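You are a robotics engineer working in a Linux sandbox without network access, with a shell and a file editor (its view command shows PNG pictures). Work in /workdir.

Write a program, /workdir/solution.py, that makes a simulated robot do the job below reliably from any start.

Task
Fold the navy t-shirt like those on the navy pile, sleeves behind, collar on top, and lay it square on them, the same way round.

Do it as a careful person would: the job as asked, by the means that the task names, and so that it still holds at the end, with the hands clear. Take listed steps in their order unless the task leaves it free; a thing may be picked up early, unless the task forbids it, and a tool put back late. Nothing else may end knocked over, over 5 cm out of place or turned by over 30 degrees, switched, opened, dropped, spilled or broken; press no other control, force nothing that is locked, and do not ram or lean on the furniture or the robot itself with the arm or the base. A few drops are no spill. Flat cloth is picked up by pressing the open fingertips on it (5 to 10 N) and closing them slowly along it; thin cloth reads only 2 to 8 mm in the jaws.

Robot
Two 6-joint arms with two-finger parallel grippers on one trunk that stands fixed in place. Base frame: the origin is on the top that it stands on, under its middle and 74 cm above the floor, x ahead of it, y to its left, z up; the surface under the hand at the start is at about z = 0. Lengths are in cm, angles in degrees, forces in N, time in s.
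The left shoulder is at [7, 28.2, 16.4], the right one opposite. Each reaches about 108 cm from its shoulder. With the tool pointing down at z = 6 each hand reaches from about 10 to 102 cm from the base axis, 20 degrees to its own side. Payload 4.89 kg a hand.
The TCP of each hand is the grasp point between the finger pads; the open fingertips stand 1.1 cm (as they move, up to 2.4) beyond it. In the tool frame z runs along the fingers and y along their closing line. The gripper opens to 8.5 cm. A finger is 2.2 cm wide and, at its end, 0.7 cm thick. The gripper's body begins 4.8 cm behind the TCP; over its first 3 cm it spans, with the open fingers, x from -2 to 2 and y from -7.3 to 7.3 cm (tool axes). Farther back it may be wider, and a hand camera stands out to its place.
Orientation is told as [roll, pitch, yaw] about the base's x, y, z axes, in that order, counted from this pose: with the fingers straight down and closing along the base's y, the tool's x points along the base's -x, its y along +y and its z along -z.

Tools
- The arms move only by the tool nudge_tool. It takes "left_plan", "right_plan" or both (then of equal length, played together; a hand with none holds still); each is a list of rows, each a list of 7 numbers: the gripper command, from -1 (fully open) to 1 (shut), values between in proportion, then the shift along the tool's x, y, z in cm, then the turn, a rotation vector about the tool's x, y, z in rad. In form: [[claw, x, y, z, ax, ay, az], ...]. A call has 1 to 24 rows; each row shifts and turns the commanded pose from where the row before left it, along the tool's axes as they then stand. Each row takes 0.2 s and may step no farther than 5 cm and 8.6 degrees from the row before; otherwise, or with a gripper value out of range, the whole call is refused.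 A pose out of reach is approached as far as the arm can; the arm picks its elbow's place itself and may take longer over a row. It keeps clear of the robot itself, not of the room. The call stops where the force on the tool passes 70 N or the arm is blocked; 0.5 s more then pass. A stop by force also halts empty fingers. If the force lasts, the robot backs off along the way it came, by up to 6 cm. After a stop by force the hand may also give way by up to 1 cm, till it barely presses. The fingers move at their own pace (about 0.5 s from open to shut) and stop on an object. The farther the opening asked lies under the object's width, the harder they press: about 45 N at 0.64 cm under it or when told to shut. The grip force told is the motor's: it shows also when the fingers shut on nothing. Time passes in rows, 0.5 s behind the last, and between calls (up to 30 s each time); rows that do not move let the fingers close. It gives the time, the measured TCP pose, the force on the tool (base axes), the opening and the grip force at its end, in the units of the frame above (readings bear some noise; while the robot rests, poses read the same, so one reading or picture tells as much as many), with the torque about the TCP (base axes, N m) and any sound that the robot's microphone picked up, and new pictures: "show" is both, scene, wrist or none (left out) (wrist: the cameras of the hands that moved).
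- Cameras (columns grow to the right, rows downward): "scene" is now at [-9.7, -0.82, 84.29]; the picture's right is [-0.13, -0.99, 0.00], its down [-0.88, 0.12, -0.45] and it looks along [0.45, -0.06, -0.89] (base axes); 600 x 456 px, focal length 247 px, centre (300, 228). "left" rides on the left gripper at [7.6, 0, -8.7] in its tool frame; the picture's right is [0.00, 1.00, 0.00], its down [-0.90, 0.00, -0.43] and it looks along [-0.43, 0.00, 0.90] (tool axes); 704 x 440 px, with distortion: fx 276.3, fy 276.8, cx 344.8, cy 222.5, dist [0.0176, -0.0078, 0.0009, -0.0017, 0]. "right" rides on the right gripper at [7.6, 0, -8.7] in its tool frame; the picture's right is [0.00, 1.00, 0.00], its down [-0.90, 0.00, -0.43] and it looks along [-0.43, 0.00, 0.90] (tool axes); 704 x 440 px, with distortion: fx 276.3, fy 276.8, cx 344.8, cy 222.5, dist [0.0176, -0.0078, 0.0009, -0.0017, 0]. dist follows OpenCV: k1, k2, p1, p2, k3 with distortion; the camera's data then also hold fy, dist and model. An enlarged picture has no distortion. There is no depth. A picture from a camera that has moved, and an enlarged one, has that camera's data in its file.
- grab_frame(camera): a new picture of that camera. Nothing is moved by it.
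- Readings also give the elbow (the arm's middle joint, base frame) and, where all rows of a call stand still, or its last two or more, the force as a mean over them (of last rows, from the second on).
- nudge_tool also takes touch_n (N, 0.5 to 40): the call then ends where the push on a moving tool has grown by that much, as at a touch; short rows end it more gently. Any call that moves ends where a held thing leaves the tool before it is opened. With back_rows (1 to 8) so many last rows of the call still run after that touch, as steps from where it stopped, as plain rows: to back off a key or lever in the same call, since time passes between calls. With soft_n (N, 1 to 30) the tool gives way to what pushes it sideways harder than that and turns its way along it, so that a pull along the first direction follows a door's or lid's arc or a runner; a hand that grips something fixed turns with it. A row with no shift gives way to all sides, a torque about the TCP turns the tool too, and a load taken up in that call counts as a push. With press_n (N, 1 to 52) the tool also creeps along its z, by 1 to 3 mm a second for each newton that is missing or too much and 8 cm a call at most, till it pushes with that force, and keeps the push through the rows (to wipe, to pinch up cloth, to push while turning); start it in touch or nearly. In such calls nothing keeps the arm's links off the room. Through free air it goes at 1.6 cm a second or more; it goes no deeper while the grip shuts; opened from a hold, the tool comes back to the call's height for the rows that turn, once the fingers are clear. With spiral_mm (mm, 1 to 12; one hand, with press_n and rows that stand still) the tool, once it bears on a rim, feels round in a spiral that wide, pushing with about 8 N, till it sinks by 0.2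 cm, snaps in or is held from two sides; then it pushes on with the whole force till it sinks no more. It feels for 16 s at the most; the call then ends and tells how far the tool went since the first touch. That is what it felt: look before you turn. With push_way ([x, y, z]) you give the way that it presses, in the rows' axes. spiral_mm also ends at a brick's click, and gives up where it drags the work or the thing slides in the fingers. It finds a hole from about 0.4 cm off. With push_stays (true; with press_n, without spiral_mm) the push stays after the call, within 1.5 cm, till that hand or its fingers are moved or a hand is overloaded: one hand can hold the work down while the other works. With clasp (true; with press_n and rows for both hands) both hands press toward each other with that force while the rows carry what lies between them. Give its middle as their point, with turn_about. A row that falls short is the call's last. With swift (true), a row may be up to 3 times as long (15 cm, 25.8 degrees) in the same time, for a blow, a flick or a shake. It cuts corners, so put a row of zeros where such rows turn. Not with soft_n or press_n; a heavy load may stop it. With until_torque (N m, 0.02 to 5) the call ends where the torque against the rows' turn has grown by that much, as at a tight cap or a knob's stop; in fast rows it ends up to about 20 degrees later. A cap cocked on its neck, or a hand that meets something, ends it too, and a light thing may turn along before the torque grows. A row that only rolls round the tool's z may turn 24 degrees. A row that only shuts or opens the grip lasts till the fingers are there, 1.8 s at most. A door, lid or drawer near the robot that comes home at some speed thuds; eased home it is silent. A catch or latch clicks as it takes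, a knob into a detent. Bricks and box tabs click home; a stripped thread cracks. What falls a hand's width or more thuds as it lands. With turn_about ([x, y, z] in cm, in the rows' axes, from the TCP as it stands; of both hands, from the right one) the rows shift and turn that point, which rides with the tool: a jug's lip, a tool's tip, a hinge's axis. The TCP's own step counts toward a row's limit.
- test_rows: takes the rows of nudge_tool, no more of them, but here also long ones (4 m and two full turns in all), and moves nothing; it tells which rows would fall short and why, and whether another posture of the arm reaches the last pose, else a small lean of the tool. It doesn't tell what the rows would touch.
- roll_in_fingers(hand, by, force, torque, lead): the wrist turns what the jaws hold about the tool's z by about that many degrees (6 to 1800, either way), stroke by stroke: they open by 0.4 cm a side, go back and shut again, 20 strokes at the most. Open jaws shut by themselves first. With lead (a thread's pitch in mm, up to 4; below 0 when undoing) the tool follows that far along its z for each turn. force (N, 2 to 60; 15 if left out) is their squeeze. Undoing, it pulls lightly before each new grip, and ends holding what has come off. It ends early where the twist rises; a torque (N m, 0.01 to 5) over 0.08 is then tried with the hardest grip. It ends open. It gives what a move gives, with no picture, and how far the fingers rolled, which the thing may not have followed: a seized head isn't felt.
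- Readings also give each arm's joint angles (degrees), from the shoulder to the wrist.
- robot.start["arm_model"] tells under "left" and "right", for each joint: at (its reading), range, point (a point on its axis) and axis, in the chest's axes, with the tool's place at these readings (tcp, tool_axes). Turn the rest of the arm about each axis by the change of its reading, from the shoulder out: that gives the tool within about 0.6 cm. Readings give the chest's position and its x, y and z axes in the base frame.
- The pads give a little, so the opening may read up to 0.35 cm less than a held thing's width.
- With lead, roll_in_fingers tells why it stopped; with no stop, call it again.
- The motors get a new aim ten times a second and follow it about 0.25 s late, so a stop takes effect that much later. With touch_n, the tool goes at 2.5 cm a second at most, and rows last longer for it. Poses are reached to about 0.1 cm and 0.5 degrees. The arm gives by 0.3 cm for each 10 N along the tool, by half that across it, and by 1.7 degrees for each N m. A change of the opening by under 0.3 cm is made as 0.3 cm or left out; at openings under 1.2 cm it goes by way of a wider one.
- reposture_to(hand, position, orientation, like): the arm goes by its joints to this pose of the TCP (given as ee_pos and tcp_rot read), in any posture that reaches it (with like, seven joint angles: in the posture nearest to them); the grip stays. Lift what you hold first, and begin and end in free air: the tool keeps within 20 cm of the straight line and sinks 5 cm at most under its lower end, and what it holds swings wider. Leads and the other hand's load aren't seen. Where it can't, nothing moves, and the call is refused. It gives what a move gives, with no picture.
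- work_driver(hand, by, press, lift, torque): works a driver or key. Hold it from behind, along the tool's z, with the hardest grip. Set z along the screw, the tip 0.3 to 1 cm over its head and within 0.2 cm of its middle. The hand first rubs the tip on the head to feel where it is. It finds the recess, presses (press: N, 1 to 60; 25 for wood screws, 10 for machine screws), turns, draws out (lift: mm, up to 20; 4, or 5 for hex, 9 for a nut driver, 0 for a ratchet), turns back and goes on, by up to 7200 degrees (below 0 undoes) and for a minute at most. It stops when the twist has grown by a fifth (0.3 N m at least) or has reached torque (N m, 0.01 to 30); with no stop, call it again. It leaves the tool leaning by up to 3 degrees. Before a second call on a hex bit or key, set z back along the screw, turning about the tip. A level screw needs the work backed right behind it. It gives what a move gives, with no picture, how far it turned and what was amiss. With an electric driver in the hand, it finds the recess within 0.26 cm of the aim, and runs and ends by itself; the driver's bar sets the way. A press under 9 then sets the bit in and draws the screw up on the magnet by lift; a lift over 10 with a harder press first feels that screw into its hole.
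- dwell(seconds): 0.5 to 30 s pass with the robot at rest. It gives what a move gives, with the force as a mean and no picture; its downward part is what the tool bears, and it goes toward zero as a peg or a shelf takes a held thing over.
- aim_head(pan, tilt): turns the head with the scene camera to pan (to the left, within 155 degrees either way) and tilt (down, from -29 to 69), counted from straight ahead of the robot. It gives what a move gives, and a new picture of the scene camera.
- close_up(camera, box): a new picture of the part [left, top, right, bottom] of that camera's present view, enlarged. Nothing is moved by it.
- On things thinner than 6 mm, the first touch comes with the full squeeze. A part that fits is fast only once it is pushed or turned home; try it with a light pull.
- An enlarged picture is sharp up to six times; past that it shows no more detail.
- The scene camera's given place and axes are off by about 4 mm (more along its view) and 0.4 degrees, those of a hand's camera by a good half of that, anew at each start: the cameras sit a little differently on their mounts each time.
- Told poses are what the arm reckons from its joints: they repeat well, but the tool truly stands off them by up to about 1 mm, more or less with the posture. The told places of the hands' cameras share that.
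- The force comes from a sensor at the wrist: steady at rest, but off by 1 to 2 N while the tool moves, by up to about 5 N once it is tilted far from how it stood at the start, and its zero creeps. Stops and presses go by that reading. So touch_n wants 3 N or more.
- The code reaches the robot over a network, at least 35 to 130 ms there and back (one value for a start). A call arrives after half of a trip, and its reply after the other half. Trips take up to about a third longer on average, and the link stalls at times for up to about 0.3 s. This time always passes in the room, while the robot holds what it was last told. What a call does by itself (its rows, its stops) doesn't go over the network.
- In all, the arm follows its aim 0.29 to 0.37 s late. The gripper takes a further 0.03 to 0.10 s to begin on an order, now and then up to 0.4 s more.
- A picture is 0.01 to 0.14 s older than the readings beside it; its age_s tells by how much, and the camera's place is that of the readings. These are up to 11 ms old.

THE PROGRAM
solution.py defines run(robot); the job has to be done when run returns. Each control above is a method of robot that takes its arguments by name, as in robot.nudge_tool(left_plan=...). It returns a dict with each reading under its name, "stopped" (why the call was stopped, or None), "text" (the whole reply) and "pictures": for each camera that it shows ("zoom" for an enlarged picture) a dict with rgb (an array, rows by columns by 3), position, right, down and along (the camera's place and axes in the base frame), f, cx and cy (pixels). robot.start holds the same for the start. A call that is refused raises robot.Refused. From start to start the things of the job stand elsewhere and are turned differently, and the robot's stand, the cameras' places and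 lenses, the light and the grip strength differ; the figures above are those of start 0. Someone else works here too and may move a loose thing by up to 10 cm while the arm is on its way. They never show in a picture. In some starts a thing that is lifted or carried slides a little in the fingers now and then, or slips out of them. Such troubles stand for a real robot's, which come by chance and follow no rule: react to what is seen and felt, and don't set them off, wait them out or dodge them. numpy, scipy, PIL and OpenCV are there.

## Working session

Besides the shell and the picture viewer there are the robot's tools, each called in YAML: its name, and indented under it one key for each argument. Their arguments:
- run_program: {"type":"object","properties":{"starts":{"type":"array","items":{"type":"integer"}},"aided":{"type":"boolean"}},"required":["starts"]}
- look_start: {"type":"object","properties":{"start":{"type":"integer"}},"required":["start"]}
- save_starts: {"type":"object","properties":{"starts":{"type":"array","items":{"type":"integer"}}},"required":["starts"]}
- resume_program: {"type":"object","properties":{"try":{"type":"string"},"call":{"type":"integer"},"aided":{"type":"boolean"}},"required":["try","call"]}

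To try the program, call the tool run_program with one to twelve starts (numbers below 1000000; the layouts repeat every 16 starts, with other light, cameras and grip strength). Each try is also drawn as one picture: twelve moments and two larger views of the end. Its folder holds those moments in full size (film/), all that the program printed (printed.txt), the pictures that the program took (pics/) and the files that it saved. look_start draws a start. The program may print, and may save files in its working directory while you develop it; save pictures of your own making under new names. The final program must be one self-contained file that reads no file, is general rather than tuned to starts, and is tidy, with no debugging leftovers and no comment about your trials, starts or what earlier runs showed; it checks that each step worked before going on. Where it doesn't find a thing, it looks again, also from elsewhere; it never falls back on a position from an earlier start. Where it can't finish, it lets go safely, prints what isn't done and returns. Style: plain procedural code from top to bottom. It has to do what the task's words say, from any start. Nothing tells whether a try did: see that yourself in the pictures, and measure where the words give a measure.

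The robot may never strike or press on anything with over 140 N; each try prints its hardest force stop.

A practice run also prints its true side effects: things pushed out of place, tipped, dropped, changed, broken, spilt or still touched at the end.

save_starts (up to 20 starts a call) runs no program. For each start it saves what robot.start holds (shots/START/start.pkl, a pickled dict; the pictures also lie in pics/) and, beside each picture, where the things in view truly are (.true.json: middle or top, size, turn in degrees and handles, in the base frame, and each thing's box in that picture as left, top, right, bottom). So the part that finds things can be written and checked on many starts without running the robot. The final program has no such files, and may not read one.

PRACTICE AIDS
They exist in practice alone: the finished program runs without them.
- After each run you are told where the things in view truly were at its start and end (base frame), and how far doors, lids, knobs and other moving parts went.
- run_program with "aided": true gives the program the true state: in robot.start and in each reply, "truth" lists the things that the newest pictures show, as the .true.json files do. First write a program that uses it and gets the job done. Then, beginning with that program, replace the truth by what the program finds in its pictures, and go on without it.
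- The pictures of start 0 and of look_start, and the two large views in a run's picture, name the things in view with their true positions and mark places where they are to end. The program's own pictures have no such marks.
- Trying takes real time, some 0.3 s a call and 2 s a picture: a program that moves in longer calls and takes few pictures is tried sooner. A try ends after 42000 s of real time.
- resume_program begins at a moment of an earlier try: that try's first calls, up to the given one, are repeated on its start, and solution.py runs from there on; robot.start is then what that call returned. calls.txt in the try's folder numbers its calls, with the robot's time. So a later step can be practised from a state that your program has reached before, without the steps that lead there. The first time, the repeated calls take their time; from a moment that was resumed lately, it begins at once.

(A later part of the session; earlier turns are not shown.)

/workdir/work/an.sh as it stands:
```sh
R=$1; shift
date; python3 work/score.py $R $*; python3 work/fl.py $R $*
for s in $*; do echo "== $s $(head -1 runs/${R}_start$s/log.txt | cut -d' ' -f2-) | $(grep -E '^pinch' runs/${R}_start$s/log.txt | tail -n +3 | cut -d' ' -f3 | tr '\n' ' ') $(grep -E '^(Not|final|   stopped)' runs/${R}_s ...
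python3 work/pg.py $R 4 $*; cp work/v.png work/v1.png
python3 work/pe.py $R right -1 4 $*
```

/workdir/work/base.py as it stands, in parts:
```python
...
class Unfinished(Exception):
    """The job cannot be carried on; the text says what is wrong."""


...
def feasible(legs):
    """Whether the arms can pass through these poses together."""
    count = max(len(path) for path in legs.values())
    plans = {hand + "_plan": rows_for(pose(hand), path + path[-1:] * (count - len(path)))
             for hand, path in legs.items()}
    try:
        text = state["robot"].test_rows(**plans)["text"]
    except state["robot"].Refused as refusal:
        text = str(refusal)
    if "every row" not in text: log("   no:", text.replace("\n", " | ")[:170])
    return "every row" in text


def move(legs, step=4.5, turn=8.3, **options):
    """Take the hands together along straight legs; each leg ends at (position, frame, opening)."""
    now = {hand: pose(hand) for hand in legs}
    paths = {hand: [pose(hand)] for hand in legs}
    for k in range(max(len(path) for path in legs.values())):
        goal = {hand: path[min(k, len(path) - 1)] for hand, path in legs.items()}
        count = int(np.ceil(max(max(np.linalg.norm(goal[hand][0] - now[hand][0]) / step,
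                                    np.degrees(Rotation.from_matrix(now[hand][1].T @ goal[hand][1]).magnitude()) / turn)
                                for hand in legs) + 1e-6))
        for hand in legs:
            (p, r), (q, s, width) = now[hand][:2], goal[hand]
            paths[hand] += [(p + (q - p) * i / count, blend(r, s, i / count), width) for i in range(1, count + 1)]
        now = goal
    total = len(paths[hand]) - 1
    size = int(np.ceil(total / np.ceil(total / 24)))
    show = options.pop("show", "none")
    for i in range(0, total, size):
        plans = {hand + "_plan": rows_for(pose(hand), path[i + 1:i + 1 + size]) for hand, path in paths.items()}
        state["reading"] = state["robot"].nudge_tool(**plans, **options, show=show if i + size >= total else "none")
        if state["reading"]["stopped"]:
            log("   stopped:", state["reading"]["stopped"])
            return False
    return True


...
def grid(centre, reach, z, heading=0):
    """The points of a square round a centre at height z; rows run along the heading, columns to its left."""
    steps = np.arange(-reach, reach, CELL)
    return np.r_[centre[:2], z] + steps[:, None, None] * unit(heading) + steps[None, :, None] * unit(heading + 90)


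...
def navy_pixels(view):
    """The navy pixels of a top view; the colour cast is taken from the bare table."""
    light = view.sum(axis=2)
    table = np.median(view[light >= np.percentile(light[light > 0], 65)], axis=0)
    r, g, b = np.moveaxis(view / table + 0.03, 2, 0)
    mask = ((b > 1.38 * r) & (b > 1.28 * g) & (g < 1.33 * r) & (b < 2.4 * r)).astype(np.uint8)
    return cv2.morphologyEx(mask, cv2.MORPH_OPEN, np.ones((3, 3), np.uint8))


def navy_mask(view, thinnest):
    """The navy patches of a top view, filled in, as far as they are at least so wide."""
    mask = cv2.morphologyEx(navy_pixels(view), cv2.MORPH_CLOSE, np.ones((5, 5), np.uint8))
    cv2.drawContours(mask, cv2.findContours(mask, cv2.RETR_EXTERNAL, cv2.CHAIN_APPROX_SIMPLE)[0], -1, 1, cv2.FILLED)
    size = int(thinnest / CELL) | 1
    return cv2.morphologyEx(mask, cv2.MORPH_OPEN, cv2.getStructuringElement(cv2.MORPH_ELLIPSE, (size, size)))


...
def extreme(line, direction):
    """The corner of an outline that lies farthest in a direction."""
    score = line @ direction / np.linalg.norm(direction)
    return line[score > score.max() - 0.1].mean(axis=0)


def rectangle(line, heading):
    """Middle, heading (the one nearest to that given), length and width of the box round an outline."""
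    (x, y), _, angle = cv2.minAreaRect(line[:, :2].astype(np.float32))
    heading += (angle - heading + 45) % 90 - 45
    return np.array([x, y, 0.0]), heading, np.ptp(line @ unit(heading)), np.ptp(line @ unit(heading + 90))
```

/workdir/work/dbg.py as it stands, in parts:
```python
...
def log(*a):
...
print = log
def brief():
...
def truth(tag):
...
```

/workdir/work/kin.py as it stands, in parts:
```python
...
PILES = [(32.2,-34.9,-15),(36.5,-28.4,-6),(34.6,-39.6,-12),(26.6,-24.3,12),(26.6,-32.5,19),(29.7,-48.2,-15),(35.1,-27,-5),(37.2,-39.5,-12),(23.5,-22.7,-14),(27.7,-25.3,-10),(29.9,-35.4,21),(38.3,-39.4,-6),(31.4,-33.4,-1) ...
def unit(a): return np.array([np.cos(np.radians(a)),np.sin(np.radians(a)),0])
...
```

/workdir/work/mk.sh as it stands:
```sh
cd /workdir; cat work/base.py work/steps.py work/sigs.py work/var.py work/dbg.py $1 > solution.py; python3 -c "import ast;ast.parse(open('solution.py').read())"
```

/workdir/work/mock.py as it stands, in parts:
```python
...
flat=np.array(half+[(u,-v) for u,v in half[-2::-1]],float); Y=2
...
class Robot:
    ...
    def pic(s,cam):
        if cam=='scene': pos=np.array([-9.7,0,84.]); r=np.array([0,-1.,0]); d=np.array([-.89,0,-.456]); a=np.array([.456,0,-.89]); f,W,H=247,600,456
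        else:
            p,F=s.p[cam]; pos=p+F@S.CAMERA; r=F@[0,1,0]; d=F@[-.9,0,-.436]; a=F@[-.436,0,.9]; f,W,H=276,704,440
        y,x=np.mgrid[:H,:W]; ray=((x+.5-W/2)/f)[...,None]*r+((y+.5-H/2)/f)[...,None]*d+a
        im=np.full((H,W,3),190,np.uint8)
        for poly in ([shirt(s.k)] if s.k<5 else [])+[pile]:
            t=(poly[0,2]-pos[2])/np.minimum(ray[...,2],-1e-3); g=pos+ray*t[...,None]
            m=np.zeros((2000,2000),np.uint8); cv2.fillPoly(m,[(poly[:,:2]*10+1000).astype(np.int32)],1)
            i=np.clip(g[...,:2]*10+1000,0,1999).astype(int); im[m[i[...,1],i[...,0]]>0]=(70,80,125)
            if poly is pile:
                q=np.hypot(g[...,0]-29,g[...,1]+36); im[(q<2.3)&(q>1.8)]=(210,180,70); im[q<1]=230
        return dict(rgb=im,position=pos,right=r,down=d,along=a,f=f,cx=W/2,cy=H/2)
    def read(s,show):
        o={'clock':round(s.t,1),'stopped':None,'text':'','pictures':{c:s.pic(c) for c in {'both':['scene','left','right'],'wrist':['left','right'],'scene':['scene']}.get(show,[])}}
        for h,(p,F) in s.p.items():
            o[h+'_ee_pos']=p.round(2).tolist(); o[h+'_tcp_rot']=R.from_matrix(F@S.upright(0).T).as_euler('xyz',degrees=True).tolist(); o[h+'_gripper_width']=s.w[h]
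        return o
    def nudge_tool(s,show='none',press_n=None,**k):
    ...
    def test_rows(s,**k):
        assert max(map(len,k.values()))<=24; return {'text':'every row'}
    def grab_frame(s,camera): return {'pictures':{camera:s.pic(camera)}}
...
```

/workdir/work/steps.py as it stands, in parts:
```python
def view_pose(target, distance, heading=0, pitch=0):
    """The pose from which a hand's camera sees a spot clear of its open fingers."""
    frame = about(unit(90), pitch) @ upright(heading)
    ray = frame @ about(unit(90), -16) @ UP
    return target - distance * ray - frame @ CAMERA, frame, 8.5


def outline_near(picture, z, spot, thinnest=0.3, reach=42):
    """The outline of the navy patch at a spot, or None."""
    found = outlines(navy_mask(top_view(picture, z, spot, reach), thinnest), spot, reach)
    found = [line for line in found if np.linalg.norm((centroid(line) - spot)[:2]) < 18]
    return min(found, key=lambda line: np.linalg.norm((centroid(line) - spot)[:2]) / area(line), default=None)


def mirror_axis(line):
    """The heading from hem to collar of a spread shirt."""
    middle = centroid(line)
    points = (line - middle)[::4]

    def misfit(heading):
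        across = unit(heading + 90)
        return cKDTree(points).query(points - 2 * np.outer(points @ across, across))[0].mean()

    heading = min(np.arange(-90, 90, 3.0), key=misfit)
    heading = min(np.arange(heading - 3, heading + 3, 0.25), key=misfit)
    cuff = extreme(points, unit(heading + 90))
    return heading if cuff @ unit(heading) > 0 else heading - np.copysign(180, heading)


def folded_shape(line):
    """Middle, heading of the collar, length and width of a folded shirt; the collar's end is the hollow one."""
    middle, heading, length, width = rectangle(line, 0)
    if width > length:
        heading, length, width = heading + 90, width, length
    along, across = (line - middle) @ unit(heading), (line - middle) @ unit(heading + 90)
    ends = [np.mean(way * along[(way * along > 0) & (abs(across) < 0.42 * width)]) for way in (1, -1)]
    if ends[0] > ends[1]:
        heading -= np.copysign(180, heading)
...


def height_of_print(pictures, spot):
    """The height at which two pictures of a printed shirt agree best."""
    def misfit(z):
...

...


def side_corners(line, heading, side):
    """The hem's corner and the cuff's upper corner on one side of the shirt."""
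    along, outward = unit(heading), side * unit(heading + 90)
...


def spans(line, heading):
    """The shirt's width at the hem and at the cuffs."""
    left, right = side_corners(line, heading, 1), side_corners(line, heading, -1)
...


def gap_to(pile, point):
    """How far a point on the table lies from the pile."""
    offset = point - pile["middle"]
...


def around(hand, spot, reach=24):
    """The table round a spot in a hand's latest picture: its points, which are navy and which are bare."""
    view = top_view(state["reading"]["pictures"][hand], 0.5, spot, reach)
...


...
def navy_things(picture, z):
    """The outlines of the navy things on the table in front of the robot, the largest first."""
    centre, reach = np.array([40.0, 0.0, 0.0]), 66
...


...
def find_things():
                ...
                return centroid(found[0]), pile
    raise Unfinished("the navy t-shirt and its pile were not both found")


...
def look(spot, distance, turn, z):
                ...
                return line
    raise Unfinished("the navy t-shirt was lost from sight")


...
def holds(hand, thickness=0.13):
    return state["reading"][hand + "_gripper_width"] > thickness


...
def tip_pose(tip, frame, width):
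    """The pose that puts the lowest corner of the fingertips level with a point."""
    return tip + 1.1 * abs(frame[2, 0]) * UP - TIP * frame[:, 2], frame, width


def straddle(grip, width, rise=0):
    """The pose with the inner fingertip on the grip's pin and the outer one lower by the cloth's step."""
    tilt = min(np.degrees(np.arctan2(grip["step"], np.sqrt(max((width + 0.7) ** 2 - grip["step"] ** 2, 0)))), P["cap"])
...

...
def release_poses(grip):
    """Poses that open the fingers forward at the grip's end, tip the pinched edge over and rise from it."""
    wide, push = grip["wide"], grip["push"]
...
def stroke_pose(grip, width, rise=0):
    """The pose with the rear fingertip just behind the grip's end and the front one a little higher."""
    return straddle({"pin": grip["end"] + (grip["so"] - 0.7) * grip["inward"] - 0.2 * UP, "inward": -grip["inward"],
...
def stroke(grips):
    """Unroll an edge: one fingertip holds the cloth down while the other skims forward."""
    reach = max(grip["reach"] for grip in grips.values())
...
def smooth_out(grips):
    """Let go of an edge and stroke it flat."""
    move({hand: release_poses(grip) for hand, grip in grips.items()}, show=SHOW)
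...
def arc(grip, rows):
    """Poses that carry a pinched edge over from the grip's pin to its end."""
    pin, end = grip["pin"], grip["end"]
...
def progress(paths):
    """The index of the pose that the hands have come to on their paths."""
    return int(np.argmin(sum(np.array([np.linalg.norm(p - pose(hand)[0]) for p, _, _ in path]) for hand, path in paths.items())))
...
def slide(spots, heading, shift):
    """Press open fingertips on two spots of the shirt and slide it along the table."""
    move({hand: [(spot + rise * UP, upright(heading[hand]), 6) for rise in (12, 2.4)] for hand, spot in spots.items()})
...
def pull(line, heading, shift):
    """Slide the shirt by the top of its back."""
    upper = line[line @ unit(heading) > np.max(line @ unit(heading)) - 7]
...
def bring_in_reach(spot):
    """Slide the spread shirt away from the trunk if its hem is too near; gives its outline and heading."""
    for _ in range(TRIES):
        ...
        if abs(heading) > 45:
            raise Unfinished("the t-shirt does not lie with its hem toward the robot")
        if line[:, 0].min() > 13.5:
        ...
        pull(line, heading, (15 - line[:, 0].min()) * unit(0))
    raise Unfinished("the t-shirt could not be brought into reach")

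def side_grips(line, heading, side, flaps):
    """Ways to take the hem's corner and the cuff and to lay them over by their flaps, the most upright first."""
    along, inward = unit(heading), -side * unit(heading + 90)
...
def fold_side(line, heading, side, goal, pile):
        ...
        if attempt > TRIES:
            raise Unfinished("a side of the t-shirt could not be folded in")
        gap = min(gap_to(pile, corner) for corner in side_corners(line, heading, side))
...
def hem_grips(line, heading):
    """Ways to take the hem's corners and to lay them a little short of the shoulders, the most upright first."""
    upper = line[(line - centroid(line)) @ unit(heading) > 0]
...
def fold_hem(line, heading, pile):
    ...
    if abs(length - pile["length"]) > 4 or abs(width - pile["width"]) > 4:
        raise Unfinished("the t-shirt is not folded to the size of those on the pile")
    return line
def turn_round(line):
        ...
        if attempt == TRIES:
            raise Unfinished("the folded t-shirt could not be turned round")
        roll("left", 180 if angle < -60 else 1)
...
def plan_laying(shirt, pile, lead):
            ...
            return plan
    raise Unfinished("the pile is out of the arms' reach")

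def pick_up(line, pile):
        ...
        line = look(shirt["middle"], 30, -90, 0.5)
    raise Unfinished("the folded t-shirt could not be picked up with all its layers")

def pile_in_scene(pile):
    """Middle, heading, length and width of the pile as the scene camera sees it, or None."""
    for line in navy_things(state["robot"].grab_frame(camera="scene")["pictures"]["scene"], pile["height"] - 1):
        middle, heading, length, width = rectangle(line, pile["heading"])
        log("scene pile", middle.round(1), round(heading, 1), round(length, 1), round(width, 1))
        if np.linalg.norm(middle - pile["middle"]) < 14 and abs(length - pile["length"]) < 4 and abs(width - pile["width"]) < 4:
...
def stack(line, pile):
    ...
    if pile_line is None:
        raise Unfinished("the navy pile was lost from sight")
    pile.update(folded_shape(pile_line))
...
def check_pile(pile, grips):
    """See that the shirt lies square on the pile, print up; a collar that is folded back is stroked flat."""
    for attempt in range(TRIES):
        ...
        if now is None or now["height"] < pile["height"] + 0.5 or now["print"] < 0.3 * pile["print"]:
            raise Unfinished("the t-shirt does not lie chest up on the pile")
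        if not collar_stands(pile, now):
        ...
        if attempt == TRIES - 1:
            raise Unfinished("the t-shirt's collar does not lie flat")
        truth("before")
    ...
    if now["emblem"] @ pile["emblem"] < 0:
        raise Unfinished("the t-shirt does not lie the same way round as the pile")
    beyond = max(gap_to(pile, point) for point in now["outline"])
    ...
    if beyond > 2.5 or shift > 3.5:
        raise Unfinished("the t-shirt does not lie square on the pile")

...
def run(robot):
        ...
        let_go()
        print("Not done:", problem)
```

View /workdir/work/v1.png

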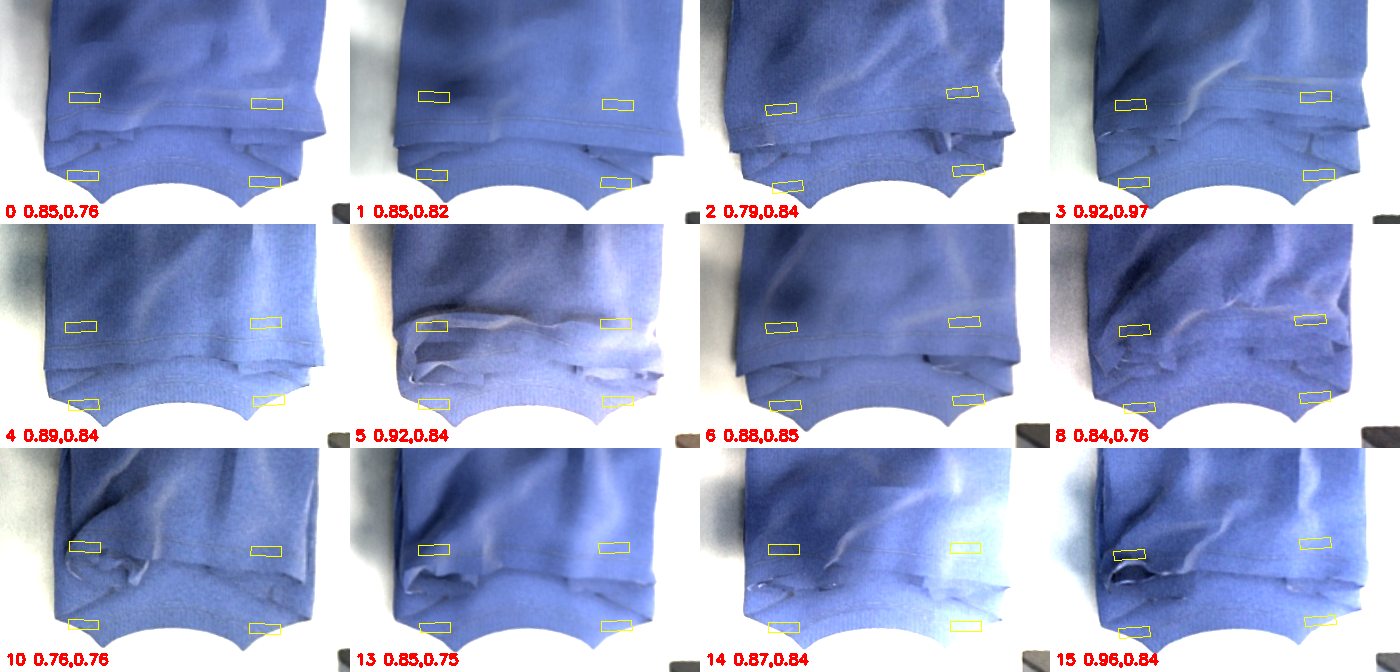

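```bash
cd /workdir && cat > work/ang.py <<'EOF'
"ang.py runs...: where the end angle comes from"
import sys,re,ast,glob; sys.path.insert(0,'work')
import numpy as np
from kin import PILES,unit
rows=[]
for run in sys.argv[1:]:
  for d in sorted(glob.glob(f'runs/{run}_start*'),key=lambda s:int(s.split('start')[1])):
    n=int(d.split('start')[1]); txt=open(d+'/log.txt').read()
    if 'TRUE end' not in txt or 'TRUE spun' not in txt: continue
    cx,cy,a=PILES[n%16]
    after=txt.split('TRUE spun')[1]
    sp=ast.literal_eval(after.split('\n')[0].strip()); e=ast.literal_eval(re.findall(r'TRUE end (.*)',txt)[0])
    sh=re.findall(r'shape \[(.*?)\] (\S+)',after)
    ph=float(sh[0][1]); pm=np.array(sh[0][0].split(),float)
    pre=after.split('hang t')[0]
    h=float(re.findall(r'shape \[(.*?)\] (\S+)',pre)[-1][1]); nk=re.findall(r'neck \[.*?\] (\S+) (\S+)',pre)[-1]
    used=h+np.clip((float(nk[0])+float(nk[1]))/2,-6,6)
    def angs(t,head,c0):
        c=(np.array(t['corners'])-c0)@np.array([unit(head),unit(head+90)]).T
        near=c[c[:,0]<0]; far=c[c[:,0]>0]; near=near[np.argsort(-near[:,1])]; far=far[np.argsort(-far[:,1])]
        f=lambda q:np.degrees(np.arctan2(q[1,0]-q[0,0],q[0,1]-q[1,1]))
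        s=np.degrees(np.arctan2((far-near)[:,1],(far-near)[:,0])).mean()
        return f(near),f(far),s,near[:,0].mean(),c[:,1].mean()
    try:
        A=angs(sp,used,np.array(sp['centre'])); B=angs(e,a,np.array([cx,cy,0]))
    except Exception as ex: continue
    dp=(pm-[cx,cy,0])@np.array([unit(a),unit(a+90)]).T
    rows.append([ph-a,*dp,*A[:3],*B])
    print(run,n,a,'pile err',round(ph-a,1),dp.round(1),'packet near/far/side',np.round(A[:3],1),'end',np.round(B,1), re.findall(r'end pose (\d+)',after)[-1])
r=np.array(rows); print(r.mean(0).round(2)); print(r.std(0).round(2))
EOF
python3 work/ang.py 021 023 024
```

```text
021 0 -15 pile err 1.6 [-0.3  0.3] packet near/far/side [-0.1 -0.7 -2. ] end [  3.2   2.3   3.3 -11.1   0.1] 0
021 1 -6 pile err 1.0 [-0.4 -0.2] packet near/far/side [ 3.3 -1.  -3.4] end [-0.7 -0.3  2.2 -8.4 -0.6] 0
021 3 12 pile err 1.8 [-0.6  0. ] packet near/far/side [ 2.6 -1.7 -1.4] end [  2.8   0.1   1.7 -10.8  -0.3] 0
021 4 19 pile err 1.0 [-0.6  0. ] packet near/far/side [ 0.6 -1.3 -2.3] end [-6.4 -5.7 -2.6 -9.9  0.4] 0
021 5 -15 pile err 1.7 [-0.4  0.1] packet near/far/side [ 0.1  0.3 -1.2] end [ 8.6  1.9  3.1 -9.5 -0.1] 0
021 6 -5 pile err 0.8 [-0.1  0.2] packet near/far/side [ 2.3 -1.6 -3.3] end [ 1.   3.7  2.  -9.7  0.3] 0
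021 7 -12 pile err 0.7 [-0.6 -0.2] packet near/far/side [ 0.4 -3.3 -0.3] end [-7.5  2.6  1.1 -9.2 -0.1] 0
021 8 -14 pile err 1.8 [ 0.1 -0.1] packet near/far/side [ 1.6 -2.1 -1.7] end [ 4.6 -0.1  3.5 -9.2 -0.3] 0
021 10 21 pile err 1.3 [-0.2 -0.2] packet near/far/side [ 1.1 -0.2 -1.3] end [ -1.2  -4.8  -1.3 -10.7  -0.4] 0
021 11 -6 pile err 1.1 [0. 0.] packet near/far/side [ 0.6 -0.9 -1.2] end [ -1.7 -10.1  -4.5  -8.6   0.3] 0
021 13 -23 pile err 0.6 [ 0.1 -0.1] packet near/far/side [ 1.3 -2.4 -2.9] end [-2.9 -4.7 -1.7 -9.1  0. ] 0
021 15 1 pile err 0.8 [-0.2  0. ] packet near/far/side [ 1.5  1.  -0.8] end [ 3.8  5.   4.1 -9.7  0.4] 0
023 0 -15 pile err 1.6 [-0.3  0.3] packet near/far/side [-0.  -2.5 -2.7] end [  5.    5.3   6.7 -10.7   0.2] 0
023 2 -12 pile err 0.7 [0.2 0.2] packet near/far/side [-1.3 -1.  -1.4] end [  2.6   3.6   3.2 -11.    0.4] 0
023 5 -15 pile err 1.0 [-0.4  0.2] packet near/far/side [ 4.4  0.8 -1.7] end [  2.1   4.7   4.2 -10.1  -0.5] 15
023 7 -12 pile err 0.7 [-0.6 -0.2] packet near/far/side [ 0.5 -4.3 -2.8] end [  3.3   3.3   4.5 -11.3   0.5] 15
023 9 -10 pile err 0.5 [-0.1 -0.1] packet near/far/side [ 0.5  0.7 -0.8] end [ 3.9 -0.7 -0.2 -9.7 -0.7] 0
023 11 -6 pile err -0.1 [-0.1  0.1] packet near/far/side [ 0.4 -0.8 -0.8] end [  5.7  -3.6   2.1 -10.5  -0.1] 0
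023 12 -1 pile err 1.0 [0.1 0. ] packet near/far/side [1.1 1.4 0.2] end [-0.5 -5.2 -1.9 -9.8 -0. ] 0
023 14 -19 pile err 0.6 [-0.4  0.2] packet near/far/side [-0.7 -3.3 -0.3] end [ 5.3 -0.7 -0.  -9.7  0.3] 0
024 0 -15 pile err 1.0 [-0.4  0.4] packet near/far/side [ 1.2 -0.4 -1.1] end [ -0.9  -2.7  -1.3 -10.9   0. ] 0
024 1 -6 pile err 0.8 [-0.4 -0.2] packet near/far/side [ 0.9 -2.6 -2.5] end [  3.9   2.8   2.5 -10.4  -0.6] 0
024 2 -12 pile err 0.7 [0.3 0.2] packet near/far/side [-2.7 -2.  -2.6] end [  3.8   1.9   3.6 -10.5   0.5] 0
024 3 12 pile err 0.5 [-0.6  0.1] packet near/far/side [ 1.3 -0.3 -1.4] end [  4.4   4.4   5.3 -11.5  -0. ] 0
024 4 19 pile err 0.8 [-0.6  0. ] packet near/far/side [ 1.   1.5 -0. ] end [ -2.4   1.   -0.4 -11.1  -0.1] 0
024 5 -15 pile err 1.6 [-0.3  0.1] packet near/far/side [-0.2 -1.1 -1.2] end [  4.7   7.1   9.  -10.   -0.1] 15
024 6 -5 pile err 0.5 [-0.2  0.3] packet near/far/side [ 0.9 -1.3 -0.9] end [  2.    3.2   3.8 -10.3   0.4] 0
024 8 -14 pile err 0.0 [0. 0.] packet near/far/side [-1.  -1.9 -1.8] end [  3.7   2.4   1.9 -10.6   0.5] 0
024 10 21 pile err 1.3 [-0.2 -0.2] packet near/far/side [ 2.4  0.5 -0.1] end [ -0.2   0.6   2.6 -11.   -0.6] 0
024 13 -23 pile err -0.1 [0.1 0. ] packet near/far/side [ 1.2 -2.2 -1.9] end [  0.1   0.7   2.9 -10.1  -0. ] 15
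024 14 -19 pile err 0.6 [-0.4  0.3] packet near/far/side [ 1.  -2.1 -1.5] end [  2.7   2.6   1.9 -11.    0.4] 0
024 15 1 pile err 0.7 [-0.3  0.1] packet near/far/side [ 0.3  0.6 -1.1] end [  2.9   4.8   2.7 -11.2  -0.1] 0
[  0.89  -0.25   0.05   0.83  -1.06  -1.51   1.74   0.8    2.01 -10.22
   0.  ]
[0.5  0.25 0.18 1.32 1.42 0.93 3.43 3.82 2.75 0.79 0.36]
```

```bash
cd /workdir && cp work/steps.py work/steps_024.py && cat > work/src.py <<'EOF'
"""Fold the spread navy t-shirt like those on the navy pile and lay it square on them.

The shirt lies chest down with its hem toward the robot. Both sides are folded in with their sleeves, and the hem is
folded up to the shoulders. The packet is turned round on the table, taken by shoulders and hem together, and laid
down on the pile from its fold to its collar, which brings the chest on top.

Lengths are in cm, angles in degrees, forces in N. A heading is a direction on the table, counted from x toward y.
A pose is (position, tool frame, opening). A line is the outline of a thing, as points on the table. A grip is a dict:
    pin     where the inner fingertip is set on the cloth
    inward  the direction from the edge into the cloth, in which the edge is then carried
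    frame   the tool frame
    step    how much lower the cloth lies under the outer fingertip
    via     a point in free air on the way to the pin
    end     where the pinched point is to come to lie
    edge    how it is let go there
"""
import cv2
import numpy as np
from scipy.spatial import cKDTree
from scipy.spatial.transform import Rotation

HANDS = {"left": 1, "right": -1}
UP = np.array([0.0, 0.0, 1.0])
OPEN = 8.5                              # the gripper's full opening
TIP = 2.35                              # nearly shut fingertips stand this far beyond the TCP
CAMERA = np.array([7.6, 0.0, -8.7])     # hand camera in the tool frame
CELL = 0.15                             # cm per pixel of a top view
TRIES = 3                               # attempts at each step

SLACK = 2.0                             # a side that stands out by less than this counts as folded in
SIDE_PIN = 2.8                          # pin from the edge of a side
HEM_PIN = 2.6                           # pin from the hem
HEM_INSET = 1.8                         # pin from the side, at the hem
HEM_SHORT = 3.9                         # the hem is laid this far short of the collar's points
PACKET_PIN = 7.0                        # pin from the collar's points, so that it stands on the folded-up hem
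SHOULDER_PIN = 1.6                      # the outer fingertip from the collar's points
HEM_STEP = 0.7                          # the folded-up hem lies this much higher than the shoulders
ANY_CLOTH = 0.13                        # least opening of jaws that hold cloth
ALL_LAYERS = 0.58                       # least opening of jaws that hold both shoulder and hem
TWIST = 2.0                             # a hanging shirt comes down turned to the left by this much
COLLAR_BAND = 0.32                      # contrast at which a collar counts as folded back

# How an edge is let go: the opening that frees it, the (run, rise) of the fingertips as they tip it over and leave it,
# the holding fingertip's place from the grip's end, and the opening at the end of the stroke that flattens it.
SIDE = {"opening": 2.2, "push": ((0.8, 0.4), (1.1, 5)), "hold": -0.5, "stroke": 5.8}
HEM = {"opening": 4.5, "push": ((0.9, 0.4), (1.2, 5)), "hold": -0.3, "stroke": 5.8}
COLLAR = {"opening": 5.5, "push": ((3.0, 0), (4.0, 8)), "hold": -1.3, "stroke": 7.0}

state = {"robot": None, "reading": None}


class Unfinished(Exception):
    """The job cannot be carried on; the text says what is wrong."""


# ---------------------------------------------------------------- geometry

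def unit(heading):
    return np.array([np.cos(np.radians(heading)), np.sin(np.radians(heading)), 0.0])


def about(axis, degrees):
    return Rotation.from_rotvec(np.asarray(axis, float) * np.radians(degrees)).as_matrix()


def upright(heading):
    """The tool frame that points straight down and closes across a heading, with its camera looking along it."""
    return about(UP, heading) @ np.diag([-1.0, 1.0, -1.0])


def turn_between(frame, other):
    """The rotation vector, in a frame's own axes, that turns it into another."""
    return Rotation.from_matrix(frame.T @ other).as_rotvec()


def area(line):
    return cv2.contourArea(line[:, :2].astype(np.float32))


def centroid(line):
    m = cv2.moments(line[:, :2].astype(np.float32))
    return np.array([m["m10"] / m["m00"], m["m01"] / m["m00"], 0.0])


def extreme(line, direction):
    """The corner of an outline that lies farthest in a direction."""
    score = line @ direction / np.linalg.norm(direction)
    return line[score > score.max() - 0.1].mean(axis=0)


def rectangle(line, heading):
    """Middle, heading (the one nearest to that given), length and width of the box round an outline."""
    (x, y), _, angle = cv2.minAreaRect(line[:, :2].astype(np.float32))
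    heading += (angle - heading + 45) % 90 - 45
    return np.array([x, y, 0.0]), heading, np.ptp(line @ unit(heading)), np.ptp(line @ unit(heading + 90))


def gap_to(pile, point):
    """How far a point on the table lies from the pile."""
    offset = point - pile["middle"]
    return np.hypot(max(abs(offset @ unit(pile["heading"])) - pile["length"] / 2, 0),
                    max(abs(offset @ unit(pile["heading"] + 90)) - pile["width"] / 2, 0))


# ------------------------------------------------------------------ motion

def pose(hand):
    """A hand's position and tool frame as last read."""
    reading = state["reading"]
    turn = Rotation.from_euler("xyz", reading[hand + "_tcp_rot"], degrees=True).as_matrix()
    return np.array(reading[hand + "_ee_pos"], float), turn @ upright(0)


def jaws(hand):
    return state["reading"][hand + "_gripper_width"]


def row(opening, shift=(0, 0, 0), turn=(0, 0, 0)):
    return [float(value) for value in (np.clip(1 - 2 * opening / OPEN, -1, 1), *shift, *turn)]


def rows_for(start, path):
    """Rows that lead from one pose through a list of poses."""
    return [row(opening, frame.T @ (goal - position), turn_between(frame, goal_frame))
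            for (position, frame, *_), (goal, goal_frame, opening) in zip([start] + path, path)]


def nudge(plans, **options):
    """Play rows for one hand or both; tells whether they ran to their end."""
    state["reading"] = state["robot"].nudge_tool(**{hand + "_plan": rows for hand, rows in plans.items()}, **options)
    if state["reading"]["stopped"]: log("   stopped:", state["reading"]["stopped"])  #L
    return not state["reading"]["stopped"]


def feasible(paths):
    """Whether the arms can pass through these poses together."""
    plans = {hand + "_plan": rows_for(pose(hand), path) for hand, path in paths.items()}
    try:
        return "every row" in state["robot"].test_rows(**plans)["text"]
    except state["robot"].Refused:
        return False


def move(legs, step=4.5, turn=8.3, show="none", **options):
    """Take the hands together along straight legs, each ending at a pose; tells whether they came to the last."""
    paths = {hand: [pose(hand)] for hand in legs}
    for goals in zip(*legs.values()):
        strides = [(path, *path[-1][:2], goal[0] - path[-1][0], turn_between(path[-1][1], goal[1]), goal[2])
                   for path, goal in zip(paths.values(), goals)]
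        count = 1 + int(max(max(np.linalg.norm(shift) / step, np.degrees(np.linalg.norm(swing)) / turn)
                            for _, _, _, shift, swing, _ in strides))
        for path, position, frame, shift, swing, opening in strides:
            path += [(position + shift * part, frame @ Rotation.from_rotvec(swing * part).as_matrix(), opening)
                     for part in np.arange(1, count + 1) / count]
    total = max(len(path) for path in paths.values()) - 1
    size = int(np.ceil(total / np.ceil(total / 24)))
    for i in range(1, total + 1, size):
        plans = {hand: rows_for(pose(hand), path[i:i + size]) for hand, path in paths.items()}
        if not nudge(plans, show=show if i + size > total else "none", **options):
            return False
    return True


def progress(paths):
    """The index of the pose that the hands have come to on their paths."""
    misses = [[np.linalg.norm(position - pose(hand)[0]) for position, _, _ in path] for hand, path in paths.items()]
    return int(np.argmin(np.sum(misses, axis=0)))


def lift(hands, opening):
    """Raise the hands straight up till no cloth can cling to them."""
    goals = {hand: [(pose(hand)[0] + 10 * UP, pose(hand)[1], opening)] for hand in hands}
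    if not move(goals):
        move(goals)


def roll(hand, degrees, pace, wait=0, **options):
    """Turn an open hand to the left about the upright, after some rows at rest."""
    count = int(np.ceil(abs(degrees) / pace))
    nudge({hand: [row(OPEN)] * wait + [row(OPEN, turn=(0, 0, -np.radians(degrees) / count))] * count}, **options)


# ------------------------------------------------------------------ vision

def grid(centre, reach, z, heading=0):
    """The points of a square round a centre at height z; rows run along the heading, columns to its left."""
    steps = np.arange(-reach, reach, CELL)
    return np.r_[centre[:2], z] + steps[:, None, None] * unit(heading) + steps[None, :, None] * unit(heading + 90)


def top_view(picture, z, centre, reach, heading=0):
    """A picture as seen from above, on the grid round a centre."""
    rays = grid(centre, reach, z, heading) - picture["position"]
    depth = np.maximum(rays @ picture["along"], 1e-3)
    a, b = rays @ picture["right"] / depth, rays @ picture["down"] / depth
    r2 = np.minimum(a * a + b * b, 4)
    k1, k2, p1, p2, k3 = picture.get("dist", np.zeros(5))
    gain = 1 + k1 * r2 + k2 * r2 ** 2 + k3 * r2 ** 3
    a, b = a * gain + 2 * p1 * a * b + p2 * (r2 + 2 * a * a), b * gain + p1 * (r2 + 2 * b * b) + 2 * p2 * a * b
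    columns = np.clip(picture["cx"] + picture["f"] * a - 0.5, -9, 9999)
    rows = np.clip(picture["cy"] + picture.get("fy", picture["f"]) * b - 0.5, -9, 9999)
    rgb = cv2.GaussianBlur(np.asarray(picture["rgb"], np.float32), (0, 0), 0.7)
    return cv2.remap(rgb, columns.astype(np.float32), rows.astype(np.float32), cv2.INTER_LINEAR)


def navy_pixels(view):
    """The navy pixels of a top view; the colour cast is taken from the bare table."""
    light = view.sum(axis=2)
    if not light.any():
        return np.zeros(light.shape, np.uint8)
    table = np.median(view[light >= np.percentile(light[light > 0], 65)], axis=0)
    r, g, b = np.moveaxis(view / table + 0.03, 2, 0)
    mask = ((b > 1.38 * r) & (b > 1.28 * g) & (g < 1.33 * r) & (b < 2.4 * r)).astype(np.uint8)
    return cv2.morphologyEx(mask, cv2.MORPH_OPEN, np.ones((3, 3), np.uint8))


def navy_mask(view, thinnest):
    """The navy patches of a top view, filled in, as far as they are at least so wide."""
    mask = cv2.morphologyEx(navy_pixels(view), cv2.MORPH_CLOSE, np.ones((5, 5), np.uint8))
    cv2.drawContours(mask, cv2.findContours(mask, cv2.RETR_EXTERNAL, cv2.CHAIN_APPROX_SIMPLE)[0], -1, 1, cv2.FILLED)
    size = int(thinnest / CELL) | 1
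    return cv2.morphologyEx(mask, cv2.MORPH_OPEN, cv2.getStructuringElement(cv2.MORPH_ELLIPSE, (size, size)))


def outlines(mask, centre, reach):
    """The outlines of a mask's patches, the largest first."""
    contours = cv2.findContours(mask, cv2.RETR_EXTERNAL, cv2.CHAIN_APPROX_NONE)[0]
    found = [np.c_[c[:, 0, ::-1] * CELL + centre[:2] - reach, np.zeros(len(c))] for c in contours]
    return sorted((line for line in found if area(line) > 40), key=area, reverse=True)


def navy_things(picture, z):
    """The outlines of the navy things on the table in front of the robot, the largest first."""
    centre, reach = np.array([40.0, 0.0, 0.0]), 66
    mask = navy_mask(top_view(picture, z, centre, reach), 2)
    mask[:int((reach - 32) / CELL)] = mask[int((reach + 34) / CELL):] = 0
    return [line for line in outlines(mask, centre, reach) if area(line) > 80]


def outline_near(picture, z, spot, thinnest, reach=42):
    """The outline of the navy patch at a spot, or None."""
    def distance(line):
        return np.linalg.norm((centroid(line) - spot)[:2])

    found = outlines(navy_mask(top_view(picture, z, spot, reach), thinnest), spot, reach)
    return min((line for line in found if distance(line) < 18), key=lambda line: distance(line) / area(line),
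               default=None)


def around(hand, spot, reach=24):
    """The table round a spot in a hand's latest picture: its points, which are navy and which are bare."""
    view = top_view(state["reading"]["pictures"][hand], 0.5, spot, reach)
    light = view.sum(axis=2)
    navy = navy_pixels(view) > 0
    return grid(spot, reach, 0), navy, ~navy & (light > 0.6 * np.percentile(light[light > 0], 85))


def height_of_print(pictures, spot):
    """The height at which two pictures of a printed shirt agree best."""
    def misfit(z):
        a, b = (top_view(picture, z, spot, 7).sum(axis=2).ravel() for picture in pictures)
        return -np.corrcoef(a, b)[0, 1]

    z = min(np.arange(0, 16, 0.5), key=misfit)
    return min(np.arange(z - 0.5, z + 0.5, 0.1), key=misfit)


def collar_folded_back(pictures, z, pile):
    """Whether the top shirt's collar is folded back: it then shows as a light band between two shadows."""
    neck, contrast = pile["middle"] + (pile["length"] / 2 - 5.5) * unit(pile["heading"]), 0
    for picture in pictures:
        light = cv2.blur(top_view(picture, z, neck, 2.85, pile["heading"]).sum(axis=2), (5, 1))
        band = cv2.morphologyEx(light, cv2.MORPH_TOPHAT, np.ones((15, 1), np.uint8), borderType=cv2.BORDER_REPLICATE)
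        contrast += np.median(band.max(axis=0)) / np.median(light)
    log("collar", round(float(contrast), 2))  #L
    return contrast > COLLAR_BAND


# ------------------------------------------------------------ shirt shapes

def mirror_axis(line):
    """The heading from hem to collar of a spread shirt."""
    points = (line - centroid(line))[::4]

    def misfit(heading):
        across = unit(heading + 90)
        return cKDTree(points).query(points - 2 * np.outer(points @ across, across))[0].mean()

    heading = min(np.arange(-90, 90, 3.0), key=misfit)
    heading = min(np.arange(heading - 3, heading + 3, 0.25), key=misfit)
    cuff = extreme(points, unit(heading + 90))
    return heading if cuff @ unit(heading) > 0 else heading - np.copysign(180, heading)


def side_corners(line, heading, side):
    """The hem's corner and the cuff's upper corner on one side of the shirt."""
    along, outward = unit(heading), side * unit(heading + 90)
    return extreme(line, outward - along), extreme(line, outward + 0.3 * along)


def spans(line, heading):
    """The shirt's width at the hem and at the cuffs."""
    return np.subtract(side_corners(line, heading, 1), side_corners(line, heading, -1)) @ unit(heading + 90)


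def folded_shape(line):
    """Middle, heading of the collar, length and width of a folded shirt; the collar's end is the hollow one."""
    middle, heading, length, width = rectangle(line, 0)
    if width > length:
        heading, length, width = heading + 90, width, length
    along, across = (line - middle) @ unit(heading), (line - middle) @ unit(heading + 90)
    ends = [np.mean(way * along[(way * along > 0) & (abs(across) < 0.42 * width)]) for way in (1, -1)]
    if ends[0] > ends[1]:
        heading -= np.copysign(180, heading)
    log("shape", middle.round(1), round(heading, 1), round(length, 1), round(width, 1), np.round(ends, 2), round(area(line) / length / width, 3))  #L
    return {"middle": middle, "heading": heading, "length": length, "width": width}


def packet_shape(line):
    """A folded shirt's shape, with the place of its collar and where each hand takes a shoulder beside it."""
    shirt = folded_shape(line)
    along, across = unit(shirt["heading"]), unit(shirt["heading"] + 90)
    offsets = (line - shirt["middle"]) @ across
    points = [extreme(line[abs(offsets - side * shirt["width"] / 4) < shirt["width"] / 5], along) for side in (1, -1)]
    neck = points[0] - points[1]
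    fold = ((line - shirt["middle"]) @ along < 0) & (abs(offsets) < 0.35 * shirt["width"])
    slopes = neck @ along / (neck @ across), np.polyfit(offsets[fold], line[fold] @ along, 1)[0]
    log("neck", np.round([(p - shirt["middle"]) @ across for p in points], 1), *(-np.degrees(np.arctan(slopes))).round(1))  #L
    shirt["heading"] -= np.clip(np.degrees(np.arctan(slopes)).mean(), -6, 6)
    collar = np.mean(points, axis=0) - shirt["middle"]
    shirt["collar"] = collar @ unit(shirt["heading"])
    shirt["centre"] = np.clip(-collar @ unit(shirt["heading"] + 90), -1, 1)
    half = np.clip(np.linalg.norm(neck) / 2 + 1.4, 0.3 * shirt["width"], 0.42 * shirt["width"])
    shirt["shoulders"] = {hand: shirt["centre"] + side * half for hand, side in HANDS.items()}
    return shirt


# ----------------------------------------------------------------- looking

def view_pose(target, distance, heading=0, pitch=0):
    """The pose from which a hand's camera sees a spot clear of its open fingers."""
    frame = about(unit(90), pitch) @ upright(heading)
    ray = frame @ about(unit(90), -16) @ UP
    return target - distance * ray - frame @ CAMERA, frame, OPEN


def pile_view(spot, z, aside=0):
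    """The pose from which the right hand's camera sees the pile's top."""
    return view_pose(spot + z * UP + aside * unit(90), 34, 0, 18)


def picture_from(hand, poses):
    """Take the hands to these poses and give the picture of one hand's camera."""
    legs = {name: [goal] for name, goal in poses.items()}
    if not (move(legs, show="wrist") or move(legs, show="wrist")):
        raise Unfinished("an arm is held up on its way to look")
    return state["reading"]["pictures"][hand]


def look(spot, distance, heading, z):
    """The shirt's outline from the left hand's camera; it looks again, from higher up, till it is well in view."""
    for farther in (0, 3, 6):
        aside = (np.array([50.0, spot[1] - 30, 26.0]), upright(-heading), OPEN)
        picture = picture_from("left", {"left": view_pose(spot, distance + farther, heading), "right": aside})
        line = outline_near(picture, z, spot, 0.3)
        if line is not None:
            spot, offset = centroid(line), np.linalg.norm(centroid(line) - spot)
            if offset < 0.17 * distance:
                return line
    raise Unfinished("the navy t-shirt was lost from sight")


def see_pile(spot, z):
    """The pile's outline and picture from the right hand's camera, or None; it looks again from higher up."""
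    for rise in (0, 6, 12):
        picture = picture_from("right", {"right": pile_view(spot, z + rise)})
        line = outline_near(picture, z, spot, 1.3)
        if line is not None:
            spot, offset = centroid(line), np.linalg.norm(centroid(line) - spot)
            if offset < 5 and 250 < area(line) < 700:
                return line, picture
    return None, None


def measure_pile(spot, left_pose):
    """The pile's shape and height and the area and place of the print on it, from two pictures; or None."""
    aside = picture_from("right", {"left": left_pose, "right": pile_view(spot, 5, 12)})
    line = outline_near(aside, 5, spot, 1.3)
    line, above = see_pile(spot if line is None else centroid(line), 5)
    if line is None:
        return None
    spot = centroid(line)
    z = height_of_print((aside, above), spot)
    line = outline_near(above, z - 1, spot, 1.3)
    if line is None:
        return None
    pile = folded_shape(line)
    light = top_view(above, z, spot, 7).sum(axis=2)
    printed = grid(spot, 7, 0)[light > 1.5 * np.median(light)]
    pile.update(pictures=(aside, above), outline=line, height=z, print=len(printed) * CELL ** 2,
                emblem=printed.mean(axis=0) - pile["middle"] if len(printed) else np.zeros(3))
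    log("height", round(z, 2), "print", round(pile["print"], 1), pile["emblem"].round(1))  #L
    return pile


def pile_in_scene(pile):
    """Middle, heading, length and width of the pile as the scene camera sees it, or None."""
    picture = state["robot"].grab_frame(camera="scene")["pictures"]["scene"]
    for line in navy_things(picture, pile["height"] - 1):
        middle, heading, length, width = rectangle(line, pile["heading"])
        log("scene pile", middle.round(1), round(heading, 1), round(length, 1), round(width, 1))  #L
        if np.linalg.norm(middle - pile["middle"]) < 14 and same_size(pile, length, width):
            return middle, heading, length, width
    return None


def same_size(pile, length, width):
    """Whether an outline of this size can be that of a shirt folded like those on the pile."""
    return abs(length - pile["length"]) < 4 and abs(width - pile["width"]) < 4


def still_there(grips, line, pile):
    """Whether the cloth under the hovering hands lies as its outline says."""
    polygon = line[:, :2].astype(np.float32)
    for hand, grip in grips.items():
        points, navy, bare = around(hand, grip["pin"])
        near = np.linalg.norm((points - grip["pin"])[..., :2], axis=2) < 6
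        depth = np.array([cv2.pointPolygonTest(polygon, (x, y), True) for x, y, _ in points[near]])
        missing = bare[near] & (depth > 1.3)
        extra = navy[near] & (abs(depth + 2.2) < 0.8) & (gap_to(pile, grip["pin"]) > 14)
        log("wrong", hand, round(np.sum(missing | extra) * CELL ** 2, 1))  #L
        if np.sum(missing | extra) * CELL ** 2 > 6:
            return False
    return True


def left_behind(grips):
    """Whether a layer of cloth has stayed on the table behind the rising hands."""
    for hand, grip in grips.items():
        points, navy, _ = around(hand, grip["pin"])
        offset = points - pose(hand)[0]
        beside, behind = abs(offset @ np.cross(grip["inward"], UP)), -offset @ grip["inward"]
        log("behind", hand, [round(float(np.sum(navy & (beside < 7) & (behind > k) & (behind < 12))) * CELL ** 2, 1) for k in (2, 3, 4, 5, 6, 7)])  #L
        if np.sum(navy & (beside < 7) & (behind > 5) & (behind < 12)) * CELL ** 2 > 1.5:
            return True
    return False


# ---------------------------------------------------------- handling cloth

def tip_pose(tip, frame, opening):
    """The pose that puts the lowest corner of the fingertips level with a point."""
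    return tip + 1.1 * abs(frame[2, 0]) * UP - TIP * frame[:, 2], frame, opening


def straddle(grip, opening, rise=0):
    """The pose with the inner fingertip on the grip's pin and the outer one lower by the cloth's step."""
    tilt = min(np.degrees(np.arcsin(np.clip(grip["step"] / (opening + 0.7), -1, 1))), 25)
    turn = about(np.cross(grip["inward"], UP), tilt)
    return tip_pose(grip["pin"] - turn @ grip["inward"] * opening / 2 + rise * UP, turn @ grip["frame"], opening)


def pinch(grips, opening, force, least):
    """Press the open fingertips on the cloth and close them on the pins; tells whether each hand holds enough."""
    if not move({hand: [straddle(grip, opening)] for hand, grip in grips.items()}):
        return False
    plans = {}
    for hand, grip in grips.items():
        parts = (1, 1, 0.8, 0.6, 0.45, 0.3, 0.2, 0.12, 0.05, 0.05) if grip["step"] else (1, 1, 0.75, 0.5, 0.25, 0, 0)
        path = [straddle(grip, opening * part) for part in parts]
        plans[hand] = rows_for(path[0], [(position, frame, gap if gap > 1.2 else 0) for position, frame, gap in path])
    nudge(plans, press_n=force)
    log("pinch", brief())  #L
    return all(jaws(hand) > least for hand in grips)


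def unpinch(grips, opening):
    """Open the fingers where they pinched, so that the cloth lies as before, and raise them."""
    move({hand: [straddle(grip, opening * part, 0.1) for part in (0.35, 0.7, 1)] for hand, grip in grips.items()})
    lift(grips, opening)


def arc(grip, rows):
    """Poses that carry a pinched edge over from the grip's pin to its end."""
    pin, end = grip["pin"], grip["end"]
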